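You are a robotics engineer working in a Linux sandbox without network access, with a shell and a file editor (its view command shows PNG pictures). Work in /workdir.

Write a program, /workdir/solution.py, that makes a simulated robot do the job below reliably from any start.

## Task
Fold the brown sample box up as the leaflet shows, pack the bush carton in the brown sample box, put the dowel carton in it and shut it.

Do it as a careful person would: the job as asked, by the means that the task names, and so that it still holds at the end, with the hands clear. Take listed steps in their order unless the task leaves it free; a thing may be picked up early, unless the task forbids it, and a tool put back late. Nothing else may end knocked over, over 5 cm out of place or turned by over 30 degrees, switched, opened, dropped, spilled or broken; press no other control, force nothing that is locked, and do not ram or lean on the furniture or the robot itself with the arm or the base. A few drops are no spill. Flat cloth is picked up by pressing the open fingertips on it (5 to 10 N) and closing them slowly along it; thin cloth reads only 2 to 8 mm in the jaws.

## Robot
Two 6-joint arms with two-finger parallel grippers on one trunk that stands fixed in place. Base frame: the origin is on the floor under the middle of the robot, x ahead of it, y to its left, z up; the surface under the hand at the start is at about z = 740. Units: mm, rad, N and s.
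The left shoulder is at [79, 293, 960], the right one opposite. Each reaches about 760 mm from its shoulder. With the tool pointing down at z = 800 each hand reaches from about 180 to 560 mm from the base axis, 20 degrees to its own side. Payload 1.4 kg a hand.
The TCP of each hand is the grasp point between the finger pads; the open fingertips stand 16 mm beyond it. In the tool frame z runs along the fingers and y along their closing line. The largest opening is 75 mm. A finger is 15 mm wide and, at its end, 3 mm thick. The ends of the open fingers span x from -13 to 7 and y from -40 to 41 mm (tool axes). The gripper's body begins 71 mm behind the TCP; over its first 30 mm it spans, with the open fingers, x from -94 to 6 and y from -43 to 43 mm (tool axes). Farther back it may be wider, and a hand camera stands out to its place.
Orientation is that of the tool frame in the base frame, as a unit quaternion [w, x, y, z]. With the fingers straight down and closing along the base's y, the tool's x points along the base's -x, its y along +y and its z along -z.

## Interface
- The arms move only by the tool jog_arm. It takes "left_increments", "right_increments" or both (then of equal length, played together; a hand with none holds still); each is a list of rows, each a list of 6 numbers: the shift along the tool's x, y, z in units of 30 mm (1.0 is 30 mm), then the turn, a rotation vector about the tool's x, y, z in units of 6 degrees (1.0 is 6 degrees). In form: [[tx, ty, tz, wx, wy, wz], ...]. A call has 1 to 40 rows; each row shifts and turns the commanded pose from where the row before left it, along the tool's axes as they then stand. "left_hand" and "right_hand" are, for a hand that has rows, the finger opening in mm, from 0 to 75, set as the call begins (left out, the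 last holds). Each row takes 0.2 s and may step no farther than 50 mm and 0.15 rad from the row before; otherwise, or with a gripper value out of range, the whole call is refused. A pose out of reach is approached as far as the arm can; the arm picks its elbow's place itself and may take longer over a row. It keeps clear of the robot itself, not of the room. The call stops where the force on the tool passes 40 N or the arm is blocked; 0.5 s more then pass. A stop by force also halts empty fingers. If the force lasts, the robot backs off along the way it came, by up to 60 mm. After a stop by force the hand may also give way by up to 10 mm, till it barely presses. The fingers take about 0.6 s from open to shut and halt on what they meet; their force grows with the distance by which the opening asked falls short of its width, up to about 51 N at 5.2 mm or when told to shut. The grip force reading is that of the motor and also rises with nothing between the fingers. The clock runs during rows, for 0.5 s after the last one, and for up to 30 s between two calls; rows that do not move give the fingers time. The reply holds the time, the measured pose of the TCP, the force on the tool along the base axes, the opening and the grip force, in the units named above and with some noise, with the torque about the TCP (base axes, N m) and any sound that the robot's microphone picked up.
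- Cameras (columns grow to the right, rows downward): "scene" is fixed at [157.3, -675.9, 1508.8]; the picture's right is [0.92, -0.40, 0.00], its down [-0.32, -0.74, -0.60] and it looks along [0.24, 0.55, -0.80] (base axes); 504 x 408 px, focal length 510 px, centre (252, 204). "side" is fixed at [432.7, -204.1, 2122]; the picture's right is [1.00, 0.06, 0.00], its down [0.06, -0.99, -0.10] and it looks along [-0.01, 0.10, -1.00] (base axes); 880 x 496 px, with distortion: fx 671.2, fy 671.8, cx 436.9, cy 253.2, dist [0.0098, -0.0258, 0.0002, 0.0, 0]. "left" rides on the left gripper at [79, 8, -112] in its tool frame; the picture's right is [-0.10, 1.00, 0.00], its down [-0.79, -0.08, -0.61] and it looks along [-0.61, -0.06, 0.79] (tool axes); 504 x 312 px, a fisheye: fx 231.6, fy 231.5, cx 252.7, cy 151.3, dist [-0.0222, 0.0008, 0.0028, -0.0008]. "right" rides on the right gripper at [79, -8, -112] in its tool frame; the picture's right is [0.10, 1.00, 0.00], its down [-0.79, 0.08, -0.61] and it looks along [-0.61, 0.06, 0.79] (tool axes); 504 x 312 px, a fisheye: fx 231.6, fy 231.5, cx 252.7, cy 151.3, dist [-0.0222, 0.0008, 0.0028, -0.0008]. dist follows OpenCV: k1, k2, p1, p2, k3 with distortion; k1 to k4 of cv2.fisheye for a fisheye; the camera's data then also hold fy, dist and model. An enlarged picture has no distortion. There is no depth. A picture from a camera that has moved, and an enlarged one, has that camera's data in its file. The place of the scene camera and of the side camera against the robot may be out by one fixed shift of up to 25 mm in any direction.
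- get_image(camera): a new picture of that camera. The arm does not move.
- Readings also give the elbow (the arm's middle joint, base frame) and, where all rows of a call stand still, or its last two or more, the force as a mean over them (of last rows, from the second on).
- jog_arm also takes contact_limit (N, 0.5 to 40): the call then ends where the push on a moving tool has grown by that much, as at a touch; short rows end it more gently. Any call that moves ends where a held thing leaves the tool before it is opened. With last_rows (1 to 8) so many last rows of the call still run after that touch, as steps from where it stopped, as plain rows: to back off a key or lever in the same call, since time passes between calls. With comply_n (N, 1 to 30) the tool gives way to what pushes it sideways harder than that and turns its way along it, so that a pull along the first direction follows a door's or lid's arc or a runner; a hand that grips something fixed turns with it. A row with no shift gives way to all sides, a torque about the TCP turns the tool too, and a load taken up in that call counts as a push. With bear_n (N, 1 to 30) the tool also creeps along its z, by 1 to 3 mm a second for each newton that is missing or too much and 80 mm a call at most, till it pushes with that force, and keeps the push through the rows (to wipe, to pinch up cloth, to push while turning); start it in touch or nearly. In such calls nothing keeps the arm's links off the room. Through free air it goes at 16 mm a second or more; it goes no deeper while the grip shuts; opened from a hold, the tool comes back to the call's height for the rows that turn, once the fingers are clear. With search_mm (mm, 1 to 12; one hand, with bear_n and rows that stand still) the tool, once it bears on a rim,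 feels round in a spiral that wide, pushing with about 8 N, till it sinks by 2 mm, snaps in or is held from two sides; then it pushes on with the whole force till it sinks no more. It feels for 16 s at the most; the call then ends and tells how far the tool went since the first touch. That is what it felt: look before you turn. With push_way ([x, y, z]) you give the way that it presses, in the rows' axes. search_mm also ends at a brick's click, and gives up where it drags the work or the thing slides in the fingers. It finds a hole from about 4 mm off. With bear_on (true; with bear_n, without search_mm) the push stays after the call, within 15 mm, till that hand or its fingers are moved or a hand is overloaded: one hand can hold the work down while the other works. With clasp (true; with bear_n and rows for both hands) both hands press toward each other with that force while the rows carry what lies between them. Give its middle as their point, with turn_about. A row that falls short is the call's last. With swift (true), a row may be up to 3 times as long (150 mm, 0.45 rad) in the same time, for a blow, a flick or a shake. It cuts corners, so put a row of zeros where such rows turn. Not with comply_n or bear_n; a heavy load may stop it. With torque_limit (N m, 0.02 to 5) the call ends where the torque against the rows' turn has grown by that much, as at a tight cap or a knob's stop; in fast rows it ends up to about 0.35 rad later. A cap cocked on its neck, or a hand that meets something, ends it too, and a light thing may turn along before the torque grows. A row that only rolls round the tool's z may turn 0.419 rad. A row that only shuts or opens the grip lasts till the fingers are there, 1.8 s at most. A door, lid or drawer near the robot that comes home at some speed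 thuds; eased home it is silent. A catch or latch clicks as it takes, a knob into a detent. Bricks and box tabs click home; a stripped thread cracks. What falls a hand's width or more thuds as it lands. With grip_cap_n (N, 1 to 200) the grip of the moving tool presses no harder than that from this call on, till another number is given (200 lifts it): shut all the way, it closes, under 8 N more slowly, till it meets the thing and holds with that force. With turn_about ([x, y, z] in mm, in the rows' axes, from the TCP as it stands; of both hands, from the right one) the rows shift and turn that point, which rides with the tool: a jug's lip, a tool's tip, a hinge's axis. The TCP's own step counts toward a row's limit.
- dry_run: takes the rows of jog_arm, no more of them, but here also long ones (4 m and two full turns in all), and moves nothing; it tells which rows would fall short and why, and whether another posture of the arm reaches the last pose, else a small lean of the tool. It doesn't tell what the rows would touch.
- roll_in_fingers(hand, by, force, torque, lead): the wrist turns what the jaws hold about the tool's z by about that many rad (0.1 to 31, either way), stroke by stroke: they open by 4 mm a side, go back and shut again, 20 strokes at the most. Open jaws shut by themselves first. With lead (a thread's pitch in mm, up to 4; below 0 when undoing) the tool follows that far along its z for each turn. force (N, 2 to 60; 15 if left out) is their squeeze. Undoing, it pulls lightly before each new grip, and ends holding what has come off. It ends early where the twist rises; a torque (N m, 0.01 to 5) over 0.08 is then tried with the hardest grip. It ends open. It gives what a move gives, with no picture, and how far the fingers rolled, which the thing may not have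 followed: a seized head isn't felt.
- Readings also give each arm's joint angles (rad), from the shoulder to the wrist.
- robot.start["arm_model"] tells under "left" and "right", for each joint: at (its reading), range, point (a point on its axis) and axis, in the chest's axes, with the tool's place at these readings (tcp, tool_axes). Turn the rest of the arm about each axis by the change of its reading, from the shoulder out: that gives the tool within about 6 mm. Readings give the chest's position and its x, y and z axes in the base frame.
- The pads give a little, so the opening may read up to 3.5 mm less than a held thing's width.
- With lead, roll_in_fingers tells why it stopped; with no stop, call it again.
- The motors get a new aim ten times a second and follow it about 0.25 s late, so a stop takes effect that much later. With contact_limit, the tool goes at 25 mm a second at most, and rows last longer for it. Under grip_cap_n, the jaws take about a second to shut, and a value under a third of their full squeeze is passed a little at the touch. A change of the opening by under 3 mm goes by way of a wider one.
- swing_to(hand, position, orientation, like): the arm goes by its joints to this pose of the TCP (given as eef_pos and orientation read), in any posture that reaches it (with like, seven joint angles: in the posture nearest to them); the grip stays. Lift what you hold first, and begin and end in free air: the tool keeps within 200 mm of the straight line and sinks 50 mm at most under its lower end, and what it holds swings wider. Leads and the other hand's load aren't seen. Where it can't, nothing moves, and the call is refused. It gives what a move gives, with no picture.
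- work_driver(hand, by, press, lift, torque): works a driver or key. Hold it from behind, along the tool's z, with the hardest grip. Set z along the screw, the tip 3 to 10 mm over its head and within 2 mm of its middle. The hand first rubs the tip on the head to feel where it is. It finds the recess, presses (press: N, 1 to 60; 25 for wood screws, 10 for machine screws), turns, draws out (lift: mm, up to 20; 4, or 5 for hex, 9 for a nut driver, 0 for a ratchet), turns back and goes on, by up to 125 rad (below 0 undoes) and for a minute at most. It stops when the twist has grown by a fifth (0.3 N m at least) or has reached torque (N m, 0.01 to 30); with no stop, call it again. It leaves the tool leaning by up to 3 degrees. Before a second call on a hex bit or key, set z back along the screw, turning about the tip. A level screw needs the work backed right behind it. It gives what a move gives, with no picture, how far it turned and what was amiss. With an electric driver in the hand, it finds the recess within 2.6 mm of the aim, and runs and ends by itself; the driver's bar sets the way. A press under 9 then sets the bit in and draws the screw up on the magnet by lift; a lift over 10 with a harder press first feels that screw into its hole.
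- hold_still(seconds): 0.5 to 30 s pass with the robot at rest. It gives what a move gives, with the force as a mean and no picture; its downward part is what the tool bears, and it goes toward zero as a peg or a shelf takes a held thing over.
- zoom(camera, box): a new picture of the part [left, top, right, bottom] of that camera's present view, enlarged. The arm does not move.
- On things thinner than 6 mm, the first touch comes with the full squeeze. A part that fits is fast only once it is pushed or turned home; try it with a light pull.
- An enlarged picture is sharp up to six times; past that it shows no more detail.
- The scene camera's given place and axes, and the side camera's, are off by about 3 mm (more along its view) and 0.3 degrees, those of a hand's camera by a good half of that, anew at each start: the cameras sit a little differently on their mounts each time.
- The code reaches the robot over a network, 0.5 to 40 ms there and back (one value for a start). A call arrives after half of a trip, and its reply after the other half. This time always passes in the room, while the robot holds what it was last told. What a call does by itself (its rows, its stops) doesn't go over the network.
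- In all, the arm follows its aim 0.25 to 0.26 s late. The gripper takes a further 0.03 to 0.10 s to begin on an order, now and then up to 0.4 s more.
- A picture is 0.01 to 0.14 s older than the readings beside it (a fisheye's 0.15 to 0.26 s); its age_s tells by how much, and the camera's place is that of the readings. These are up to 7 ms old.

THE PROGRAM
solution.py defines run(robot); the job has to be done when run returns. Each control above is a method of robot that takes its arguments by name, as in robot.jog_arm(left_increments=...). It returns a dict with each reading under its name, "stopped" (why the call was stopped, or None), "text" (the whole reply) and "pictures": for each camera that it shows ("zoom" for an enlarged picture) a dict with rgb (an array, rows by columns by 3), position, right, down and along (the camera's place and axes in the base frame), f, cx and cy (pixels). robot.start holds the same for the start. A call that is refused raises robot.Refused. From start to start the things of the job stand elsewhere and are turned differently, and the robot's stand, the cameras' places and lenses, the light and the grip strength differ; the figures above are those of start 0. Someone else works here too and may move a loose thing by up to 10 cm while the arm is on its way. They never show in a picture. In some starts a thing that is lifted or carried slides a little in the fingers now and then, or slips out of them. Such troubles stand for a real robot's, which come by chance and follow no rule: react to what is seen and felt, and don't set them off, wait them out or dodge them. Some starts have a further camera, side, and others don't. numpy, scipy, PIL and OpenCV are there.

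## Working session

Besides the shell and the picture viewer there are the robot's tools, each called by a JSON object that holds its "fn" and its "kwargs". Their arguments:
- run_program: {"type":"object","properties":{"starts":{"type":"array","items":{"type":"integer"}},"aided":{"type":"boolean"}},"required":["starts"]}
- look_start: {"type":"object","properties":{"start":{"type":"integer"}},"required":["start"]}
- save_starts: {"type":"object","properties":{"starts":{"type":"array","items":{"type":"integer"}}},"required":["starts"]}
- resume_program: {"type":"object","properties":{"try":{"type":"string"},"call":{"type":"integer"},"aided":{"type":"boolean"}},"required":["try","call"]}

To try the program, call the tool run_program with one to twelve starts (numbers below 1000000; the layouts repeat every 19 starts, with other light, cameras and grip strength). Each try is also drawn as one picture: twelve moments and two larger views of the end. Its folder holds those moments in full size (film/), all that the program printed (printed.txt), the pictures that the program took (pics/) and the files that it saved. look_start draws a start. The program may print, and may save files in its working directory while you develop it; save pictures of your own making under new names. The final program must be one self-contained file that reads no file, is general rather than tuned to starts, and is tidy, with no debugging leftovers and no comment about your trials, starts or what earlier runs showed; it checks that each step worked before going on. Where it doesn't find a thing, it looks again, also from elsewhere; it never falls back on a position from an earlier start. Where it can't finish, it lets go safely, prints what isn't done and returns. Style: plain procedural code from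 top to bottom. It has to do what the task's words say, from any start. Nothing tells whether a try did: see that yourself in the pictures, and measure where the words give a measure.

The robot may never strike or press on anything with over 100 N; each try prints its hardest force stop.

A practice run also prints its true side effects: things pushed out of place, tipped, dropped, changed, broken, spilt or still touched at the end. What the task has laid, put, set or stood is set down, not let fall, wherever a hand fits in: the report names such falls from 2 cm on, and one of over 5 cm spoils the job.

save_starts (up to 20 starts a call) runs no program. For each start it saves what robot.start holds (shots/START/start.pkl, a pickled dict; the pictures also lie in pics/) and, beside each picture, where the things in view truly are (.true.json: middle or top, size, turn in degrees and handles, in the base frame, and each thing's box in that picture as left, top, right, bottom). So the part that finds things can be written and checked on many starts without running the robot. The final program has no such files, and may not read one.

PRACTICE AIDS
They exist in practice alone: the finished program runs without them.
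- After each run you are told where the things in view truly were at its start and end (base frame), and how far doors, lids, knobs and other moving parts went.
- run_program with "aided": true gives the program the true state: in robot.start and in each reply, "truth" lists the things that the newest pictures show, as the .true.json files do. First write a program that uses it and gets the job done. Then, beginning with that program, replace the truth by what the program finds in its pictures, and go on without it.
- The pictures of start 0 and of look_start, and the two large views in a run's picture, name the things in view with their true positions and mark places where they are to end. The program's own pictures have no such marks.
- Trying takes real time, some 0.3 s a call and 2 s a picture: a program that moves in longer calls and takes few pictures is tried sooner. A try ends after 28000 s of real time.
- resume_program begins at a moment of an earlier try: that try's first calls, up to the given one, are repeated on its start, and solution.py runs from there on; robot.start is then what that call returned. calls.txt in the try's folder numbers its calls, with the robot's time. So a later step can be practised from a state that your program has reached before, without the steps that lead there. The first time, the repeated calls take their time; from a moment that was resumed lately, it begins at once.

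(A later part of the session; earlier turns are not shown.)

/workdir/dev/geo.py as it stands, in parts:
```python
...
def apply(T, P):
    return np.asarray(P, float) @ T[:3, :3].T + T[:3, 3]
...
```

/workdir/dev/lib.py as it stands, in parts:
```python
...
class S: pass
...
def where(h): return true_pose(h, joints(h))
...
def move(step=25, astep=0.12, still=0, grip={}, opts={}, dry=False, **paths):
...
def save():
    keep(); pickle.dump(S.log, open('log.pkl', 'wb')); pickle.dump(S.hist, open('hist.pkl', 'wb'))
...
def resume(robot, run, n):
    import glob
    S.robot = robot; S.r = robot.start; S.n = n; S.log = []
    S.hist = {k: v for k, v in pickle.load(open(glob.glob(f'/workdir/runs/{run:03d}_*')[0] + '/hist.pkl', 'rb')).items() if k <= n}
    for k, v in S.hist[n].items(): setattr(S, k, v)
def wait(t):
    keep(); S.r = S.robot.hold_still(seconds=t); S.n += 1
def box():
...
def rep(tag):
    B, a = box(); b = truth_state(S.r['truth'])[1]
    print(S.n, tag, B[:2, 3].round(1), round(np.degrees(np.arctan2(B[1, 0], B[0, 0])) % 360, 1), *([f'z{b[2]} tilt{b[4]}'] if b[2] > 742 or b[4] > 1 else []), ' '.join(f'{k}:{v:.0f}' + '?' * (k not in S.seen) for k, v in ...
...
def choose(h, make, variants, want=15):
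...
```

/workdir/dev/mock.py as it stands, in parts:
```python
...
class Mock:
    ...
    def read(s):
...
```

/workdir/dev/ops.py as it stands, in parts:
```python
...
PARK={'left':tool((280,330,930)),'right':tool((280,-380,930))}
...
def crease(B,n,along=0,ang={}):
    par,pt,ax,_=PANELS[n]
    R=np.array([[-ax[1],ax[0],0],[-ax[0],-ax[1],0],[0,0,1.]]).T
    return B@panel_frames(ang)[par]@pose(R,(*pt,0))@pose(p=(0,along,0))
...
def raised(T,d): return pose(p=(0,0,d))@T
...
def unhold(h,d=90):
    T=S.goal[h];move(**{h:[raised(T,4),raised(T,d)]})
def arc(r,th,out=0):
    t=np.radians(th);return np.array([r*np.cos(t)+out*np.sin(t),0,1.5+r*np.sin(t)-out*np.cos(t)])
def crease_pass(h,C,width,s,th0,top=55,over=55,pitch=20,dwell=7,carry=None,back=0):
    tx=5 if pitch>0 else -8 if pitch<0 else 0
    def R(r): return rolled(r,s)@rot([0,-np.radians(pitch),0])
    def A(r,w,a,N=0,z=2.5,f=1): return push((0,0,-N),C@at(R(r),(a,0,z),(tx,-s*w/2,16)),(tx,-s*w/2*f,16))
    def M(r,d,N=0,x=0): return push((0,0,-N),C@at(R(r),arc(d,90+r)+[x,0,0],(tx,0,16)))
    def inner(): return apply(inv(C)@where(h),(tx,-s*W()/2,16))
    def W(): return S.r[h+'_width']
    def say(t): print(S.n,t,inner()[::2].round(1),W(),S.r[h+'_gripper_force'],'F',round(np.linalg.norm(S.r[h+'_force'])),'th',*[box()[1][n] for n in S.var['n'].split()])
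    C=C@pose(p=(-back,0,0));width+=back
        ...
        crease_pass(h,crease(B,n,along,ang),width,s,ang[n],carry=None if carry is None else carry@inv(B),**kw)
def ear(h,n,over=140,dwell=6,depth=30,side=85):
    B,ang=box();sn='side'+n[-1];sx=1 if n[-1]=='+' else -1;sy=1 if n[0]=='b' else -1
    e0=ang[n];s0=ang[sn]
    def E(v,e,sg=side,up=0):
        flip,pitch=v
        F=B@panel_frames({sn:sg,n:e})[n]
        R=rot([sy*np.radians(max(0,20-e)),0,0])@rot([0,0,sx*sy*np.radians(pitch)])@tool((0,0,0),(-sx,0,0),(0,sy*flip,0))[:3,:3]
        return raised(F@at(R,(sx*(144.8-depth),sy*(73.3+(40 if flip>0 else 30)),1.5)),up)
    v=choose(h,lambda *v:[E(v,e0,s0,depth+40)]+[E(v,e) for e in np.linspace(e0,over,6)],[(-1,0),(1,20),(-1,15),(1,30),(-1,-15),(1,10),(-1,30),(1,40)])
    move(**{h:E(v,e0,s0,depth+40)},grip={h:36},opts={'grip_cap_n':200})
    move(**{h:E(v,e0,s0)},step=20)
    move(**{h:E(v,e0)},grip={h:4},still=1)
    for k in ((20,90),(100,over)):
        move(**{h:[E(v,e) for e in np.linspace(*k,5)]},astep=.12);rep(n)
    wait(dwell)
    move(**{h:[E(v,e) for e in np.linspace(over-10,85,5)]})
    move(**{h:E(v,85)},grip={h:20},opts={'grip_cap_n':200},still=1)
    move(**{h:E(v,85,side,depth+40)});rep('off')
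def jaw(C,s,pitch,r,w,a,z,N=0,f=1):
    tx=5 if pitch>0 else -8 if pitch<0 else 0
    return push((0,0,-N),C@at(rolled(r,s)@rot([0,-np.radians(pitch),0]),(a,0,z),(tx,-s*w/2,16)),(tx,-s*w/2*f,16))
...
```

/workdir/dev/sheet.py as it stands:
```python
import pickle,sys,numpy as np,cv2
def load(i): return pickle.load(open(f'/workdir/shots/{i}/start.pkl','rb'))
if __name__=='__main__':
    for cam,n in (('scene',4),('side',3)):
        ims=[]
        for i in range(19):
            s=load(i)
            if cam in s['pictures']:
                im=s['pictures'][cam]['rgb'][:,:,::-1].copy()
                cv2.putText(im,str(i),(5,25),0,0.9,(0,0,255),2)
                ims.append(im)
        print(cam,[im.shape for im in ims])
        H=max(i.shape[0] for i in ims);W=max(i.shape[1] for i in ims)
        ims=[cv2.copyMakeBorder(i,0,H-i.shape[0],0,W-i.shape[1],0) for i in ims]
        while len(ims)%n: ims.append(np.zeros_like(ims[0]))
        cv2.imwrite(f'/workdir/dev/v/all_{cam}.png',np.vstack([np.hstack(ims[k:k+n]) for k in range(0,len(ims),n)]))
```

{"fn": "resume_program", "kwargs": {"try": "045_start0", "call": 191, "aided": true}}

```text
start 0: the program ran to its end; ended at 456 s after 11 calls; force stops 0; side effects: sample box is still touched; sample box roll is still touched; picture: runs/046_start0/film.png
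truly, at the start (base frame, mm): brown sample box middle [389.0, -144.0, 741.0], turned -175.0 degrees; bush carton middle [468.0, 199.0, 748.0], turned 18.0 degrees; brown sample box inside top [389.0, -146.0, 743.0], turned -175.0 degrees; dowel carton middle [366.0, 298.0, 748.0], turned -1.0 degrees; brown sample box inner wall middle [376.0, 21.0, 741.0], turned to -0.0 degrees (shut 90.0, open 0.0); brown sample box wall top middle [378.0, -10.0, 741.0], turned to -0.0 degrees (shut 90.0, open 0.0); brown sample box right side middle [270.0, -154.0, 741.0], turned to -0.0 degrees (shut 90.0, open 0.0); brown sample box right front ear middle [262.0, -52.0, 741.0], turned to -0.0 degrees (shut 90.0, open 0.0); brown sample box front wall middle [381.0, -40.0, 741.0], turned to -0.0 degrees (shut 90.0, open 0.0); brown sample box right back ear middle [279.0, -256.0, 741.0], turned to 0.0 degrees (shut 90.0, open 0.0); brown sample box left front ear middle [499.0, -32.0, 741.0], turned to -0.0 degrees (shut 90.0, open 0.0); brown sample box back wall middle [398.0, -248.0, 741.0], turned to -0.0 degrees (shut 90.0, open 0.0); brown sample box left side middle [508.0, -135.0, 741.0], turned to -0.0 degrees (shut 90.0, open 0.0); brown sample box right lid wing middle [298.0, -359.0, 741.0], turned to 0.0 degrees (shut 90.0, open 0.0); brown sample box lid middle [406.0, -347.0, 741.0], turned to 0.0 degrees (shut 90.0, open 0.0); brown sample box left back ear middle [516.0, -237.0, 741.0], turned to 0.0 degrees (shut 90.0, open 0.0)
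truly, at the end (base frame, mm): brown sample box middle [395.0, -18.0, 741.0], turned 173.0 degrees; bush carton middle [482.0, 285.0, 748.0], turned -1.0 degrees; brown sample box inside top [395.0, -20.0, 743.0], turned 173.0 degrees; dowel carton middle [366.0, 298.0, 748.0], turned -1.0 degrees; brown sample box right front ear middle [342.0, 62.0, 770.0], turned to 89.6 degrees (shut 90.0, open 0.0); brown sample box inner wall middle [403.0, 51.0, 770.0], turned to 97.9 degrees (shut 90.0, open 0.0); brown sample box front wall middle [404.0, 58.0, 769.0], turned to 89.6 degrees (shut 90.0, open 0.0); brown sample box back wall middle [382.0, -122.0, 741.0], turned to 0.1 degrees (shut 90.0, open 0.0); brown sample box wall top middle [404.0, 55.0, 797.0], turned to 81.2 degrees (shut 90.0, open 0.0); brown sample box left back ear middle [448.0, -103.0, 769.0], turned to 81.8 degrees (shut 90.0, open 0.0); brown sample box right back ear middle [323.0, -88.0, 769.0], turned to 81.0 degrees (shut 90.0, open 0.0); brown sample box right side middle [304.0, -7.0, 769.0], turned to 89.0 degrees (shut 90.0, open 0.0); brown sample box left side middle [486.0, -29.0, 769.0], turned to 89.0 degrees (shut 90.0, open 0.0); brown sample box left front ear middle [466.0, 47.0, 770.0], turned to 89.6 degrees (shut 90.0, open 0.0); brown sample box lid middle [370.0, -220.0, 742.0], turned to -0.1 degrees (shut 90.0, open 0.0); brown sample box left lid wing middle [477.0, -236.0, 742.0], turned to 0.3 degrees (shut 90.0, open 0.0)
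truly, parts that move: brown sample box inner wall turns from 90 (shut) to 0 (open) degrees: -0 at the start, -0 to 124.1 on the way, 97.9 at the end; brown sample box wall top turns from 90 (shut) to 0 (open) degrees: -0 at the start, -0.3 to 81.8 on the way, 81.2 at the end; brown sample box right side turns from 90 (shut) to 0 (open) degrees: -0 at the start, -0 to 89 on the way, 89 at the end; brown sample box right front ear turns from 90 (shut) to 0 (open) degrees: -0 at the start, -0 to 91.4 on the way, 89.6 at the end; brown sample box front wall turns from 90 (shut) to 0 (open) degrees: -0 at the start, -0 to 90.6 on the way, 89.6 at the end; brown sample box right back ear turns from 90 (shut) to 0 (open) degrees: 0 at the start, 0 to 81 on the way, 81 at the end; brown sample box left front ear turns from 90 (shut) to 0 (open) degrees: -0 at the start, -0 to 91.1 on the way, 89.6 at the end; brown sample box back wall turns from 90 (shut) to 0 (open) degrees: -0 at the start, -0.2 to 0.2 on the way, 0.1 at the end
192 loose [-7. 22.] F4 G15 w8.8 [87.6, 90.5, 57.8, 121.2]
193 10 [-8. 21.] F11 G15 w8.7 [87.8, 90.5, 59.5, 120.0]
194 20 [-8. 19.] F21 G15 w8.8 [87.9, 90.4, 60.4, 119.2]
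195 wait [-8. 19.] F21 G15 w8.8 [88.0, 90.4, 60.7, 118.9]
196 roll4 [-8. 18.] F21 G17 w9.1 [88.1, 90.4, 65.2, 114.6]
197 roll-3 [-8. 18.] F22 G18 w9.4 [88.1, 90.2, 65.2, 114.6]
198 roll6 [-9. 17.] F23 G22 w10.1 [88.5, 90.5, 74.1, 106.1]
199 roll-3 [-8. 17.] F21 G18 w9.6 [88.5, 89.8, 74.1, 106.1]
200 roll0 [-9. 17.] F21 G18 w9.4 [88.6, 90.0, 76.3, 104.0]
   [201] ['heard: click, click']
201 loose [-10.  17.] F1 G0 w16.2 [89.0, 89.6, 81.8, 97.4]
202 open [-23.  16.] F2 G0 w40.2 [89.0, 89.6, 81.2, 97.9]
```

```bash
cd /workdir
python3 - <<'E'
s=open('dev/ops.py').read()
a=s.index("def crease_pass(");b=s.index("def ear(")
s=s[:a]+'''FREE={'grip_cap_n':200}
def grip_of(h): return S.r[h+'_gripper_force']
def W(h): return S.r[h+'_width']
def ways(alongs,tops): return [(t,p,a,s) for t in tops for p in (0,15,25,-15,35) for a in alongs for s in (1,-1)]
def tell(h,n,t,C,s): print(S.n,t,apply(inv(C)@where(h),(0,-s*W(h)/2,16))[::2].round(1),W(h),grip_of(h),'F',round(np.linalg.norm(S.r[h+'_force'])),'th',box()[1][n])
def lift_pass(h,n,alongs,width,dwell=6):
    B,ang=box();th0=ang[n]
    def path(top,pitch,along,s):
        C=crease(B,n,along,ang)
        return [jaw(C,s,pitch,top,50,0,0,7),jaw(C,s,pitch,0,63,0,75),jaw(C,s,pitch,0,63,0,0,14),jaw(C,s,pitch,25,50,0,0,11)]
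    top,pitch,along,s=choose(h,path,ways(alongs,(55,50,45)),8)
    C=crease(B,n,along,ang);span=width*np.cos(np.radians(th0))
    def A(*v,**k): return jaw(C,s,pitch,*v,**k)
    def inner(): return apply(inv(C)@where(h),(0,-s*W(h)/2,16))
    def say(t): tell(h,n,t,C,s)
    if th0<24:
        w=span+8
        move(**{h:A(0,w,0,75)},grip={h:w},opts=FREE)
        move(**{h:[A(-2.3,w,0,6),A(-2.3,w,0,2.5,12,f=.5)]},step=12)
        z=inner()[2]+2;w=span-3.5
        for k in range(4):
            move(**{h:A(-2.3,w+2,1,z,13,f=.5)},grip={h:w},still=1);say('grip')
            if grip_of(h)>4 and inner()[0]>2.5: break
            w-=3.2
        a=np.clip(inner()[0],0,6)
        move(**{h:A(5,W(h),a,z,13)},astep=.06)
        for r,N in ((20,11),(36,8),(top,5)):
            if grip_of(h)<7: w-=3.2
            move(**{h:A(r,w+2,a,z+1,N)},astep=.06,grip={h:w});say('lifted')
    else:
        w=span+14
        move(**{h:A(0,w,-5,75)},grip={h:w},opts=FREE)
        move(**{h:[A(0,w,-5,6),A(0,w,-5,2.5,10)]},step=12)
        move(**{h:A(0,w-10,-5,2.5,11)},grip={h:0},opts={'grip_cap_n':5},still=6);say('close')
        w=W(h)
        if w>12: move(**{h:[A(r,w-r/12,-3,2.5,N) for r,N in ((20,10),(top,7))]},astep=.06);say('rolled')
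    wait(dwell)
    move(**{h:A(top,70,0,2.5,4)},grip={h:70},still=1,opts=FREE)
    move(**{h:[A(top,70,0,8),A(top*.7,70,-8,20),A(0,70,-12,80)]});rep('let go')
def over_pass(h,n,alongs,width,overs,dwell=7,carry=None):
    B,ang=box();span=width*np.cos(np.radians(ang[n]))
    def M(C,s,pitch,r,d,N=0,x=0):
        p=arc(d,90+r);return jaw(C,s,pitch,r,0,p[0]+x,p[2],N)
    def path(top,pitch,along,s):
        C=crease(B,n,along,ang);return [M(C,s,pitch,top,17,6),M(C,s,pitch,0,80,0,span/2),M(C,s,pitch,0,15,2),M(C,s,pitch,25,16,3)]
    top,pitch,along,s=choose(h,path,ways(alongs,overs),5)
    C=crease(B,n,along,ang)
    def A(*v,**k): return M(C,s,pitch,*v,**k)
    move(**{h:A(0,80,x=span/2+1)},grip={h:span+22},opts=FREE)
    move(**{h:A(0,15,x=span/2+1)},step=15)
    move(**{h:A(0,15,2)},grip={h:0},opts={'grip_cap_n':15},step=5,still=4);tell(h,n,'pinch',C,s)
    move(**{h:[A(min(25,top),16,3),A(top,17,6)]},astep=.08);tell(h,n,'over',C,s)
    wait(dwell)
    move(**{h:A(-3,16,1)},astep=.1)
    if carry is not None:
        C=carry@inv(B)@C
        move(**{h:A(0,17)},step=12,astep=.04,still=1);rep('carried')
    move(**{h:A(-3,16)},grip={h:45},still=2,opts=FREE)
    move(**{h:A(0,85)});rep('let go')
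def crease_it(h,n,alongs,width,target,overs,carry=None):
    for k in range(6):
        a=box()[1][n]
        if a>target: return
        if a<40: lift_pass(h,n,alongs,width)
        else: over_pass(h,n,alongs,width,overs,carry=carry)
        if getattr(S.robot,'mock',0): S.robot.ang[n]=30 if a<24 else 47 if a<40 else 88;S.r=S.robot.read()
'''+s[b:]
open('dev/ops.py','w').write(s)
E
cat > solution.py <<'E'
import sys; sys.path.insert(0,'/workdir/dev')
from ops import *
def run(robot):
  try:
    resume(robot,46,202)
    move(left=raised(S.goal['left'],60));unhold('right');move(left=PARK['left'])
    h='right'
    crease_it(h,'wing-',(-220,-205,-235),47.2,75,(65,60,55))
    crease_it(h,'wing+',(220,205,235),47.2,75,(65,60,55))
    crease_it(h,'flap',(0,35,-35),46.7,75,(60,55))
  finally: save()
E
cd dev; python3 mock.py "(395,-18,172.9)" 2>&1 | grep -v "grip\|lifted\|close\|rolled\|pinch\|over" | tail -24|cut -c1-100
```

```text
  JOINT 203 left [0.58 1.06 0.94 1.49 1.39 0.32]
choose right ((13, 'body'), (55, 0, -220, 1))
  JOINT 215 right [ 0.1   0.89  2.71 -1.47  1.72  1.72]
choose right ((13, 'body'), (55, 0, -220, 1))
choose right ((12, 'body'), (65, -15, -220, -1))
Traceback (most recent call last):
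  File "/workdir/dev/mock.py", line 42, in <module>
    runpy.run_path('/workdir/solution.py')['run'](Mock())
    ~~~~~~~~~~~~~~~~~~~~~~~~~~~~~~~~~~~~~~~~~~~~~^^^^^^^^
  File "/workdir/solution.py", line 8, in run
    crease_it(h,'wing-',(-220,-205,-235),47.2,75,(65,60,55))
    ~~~~~~~~~^^^^^^^^^^^^^^^^^^^^^^^^^^^^^^^^^^^^^^^^^^^^^^^
  File "/workdir/dev/ops.py", line 118, in crease_it
  File "/workdir/dev/lib.py", line 80, in move
    if e > 1: raise RuntimeError(f'UNREACHABLE {h} {T[:3, 3].round()} {q.round(2)} {e:.1f}')
              ^^^^^^^^^^^^^^^^^^^^^^^^^^^^^^^^^^^^^^^^^^^^^^^^^^^^^^^^^^^^^^^^^^^^^^^^^^^^^^
RuntimeError: UNREACHABLE right [ 476. -250.  836.] [0.02 0.5  1.78 0.76 1.55 2.08] 5.1
```

```bash
cd /workdir; ls dev; wc -l dev/*.py; cat solution.py
```

```text
__pycache__
cal0.pkl
cal1.py
cal2.py
cal_0.pkl
coll.pkl
coll.py
fric.py
geo.py
kin.py
lib.py
m.py
mock.py
ops.py
ortho0.py
reach.py
reach2.py
sheet.py
show.py
t_ear.py
true_poses.npy
v
vis0.py
viz.py
   28 dev/cal1.py
   34 dev/cal2.py
   27 dev/coll.py
   10 dev/fric.py
   72 dev/geo.py
   30 dev/kin.py
  220 dev/lib.py
   13 dev/m.py
   43 dev/mock.py
  185 dev/ops.py
   16 dev/ortho0.py
   24 dev/reach.py
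   13 dev/reach2.py
   16 dev/sheet.py
    8 dev/show.py
   20 dev/t_ear.py
   54 dev/vis0.py
   19 dev/viz.py
  832 total
import sys; sys.path.insert(0,'/workdir/dev')
from ops import *
def run(robot):
  try:
    resume(robot,46,202)
    move(left=raised(S.goal['left'],60));unhold('right');move(left=PARK['left'])
    h='right'
    crease_it(h,'wing-',(-220,-205,-235),47.2,75,(65,60,55))
    crease_it(h,'wing+',(220,205,235),47.2,75,(65,60,55))
    crease_it(h,'flap',(0,35,-35),46.7,75,(60,55))
  finally: save()
```

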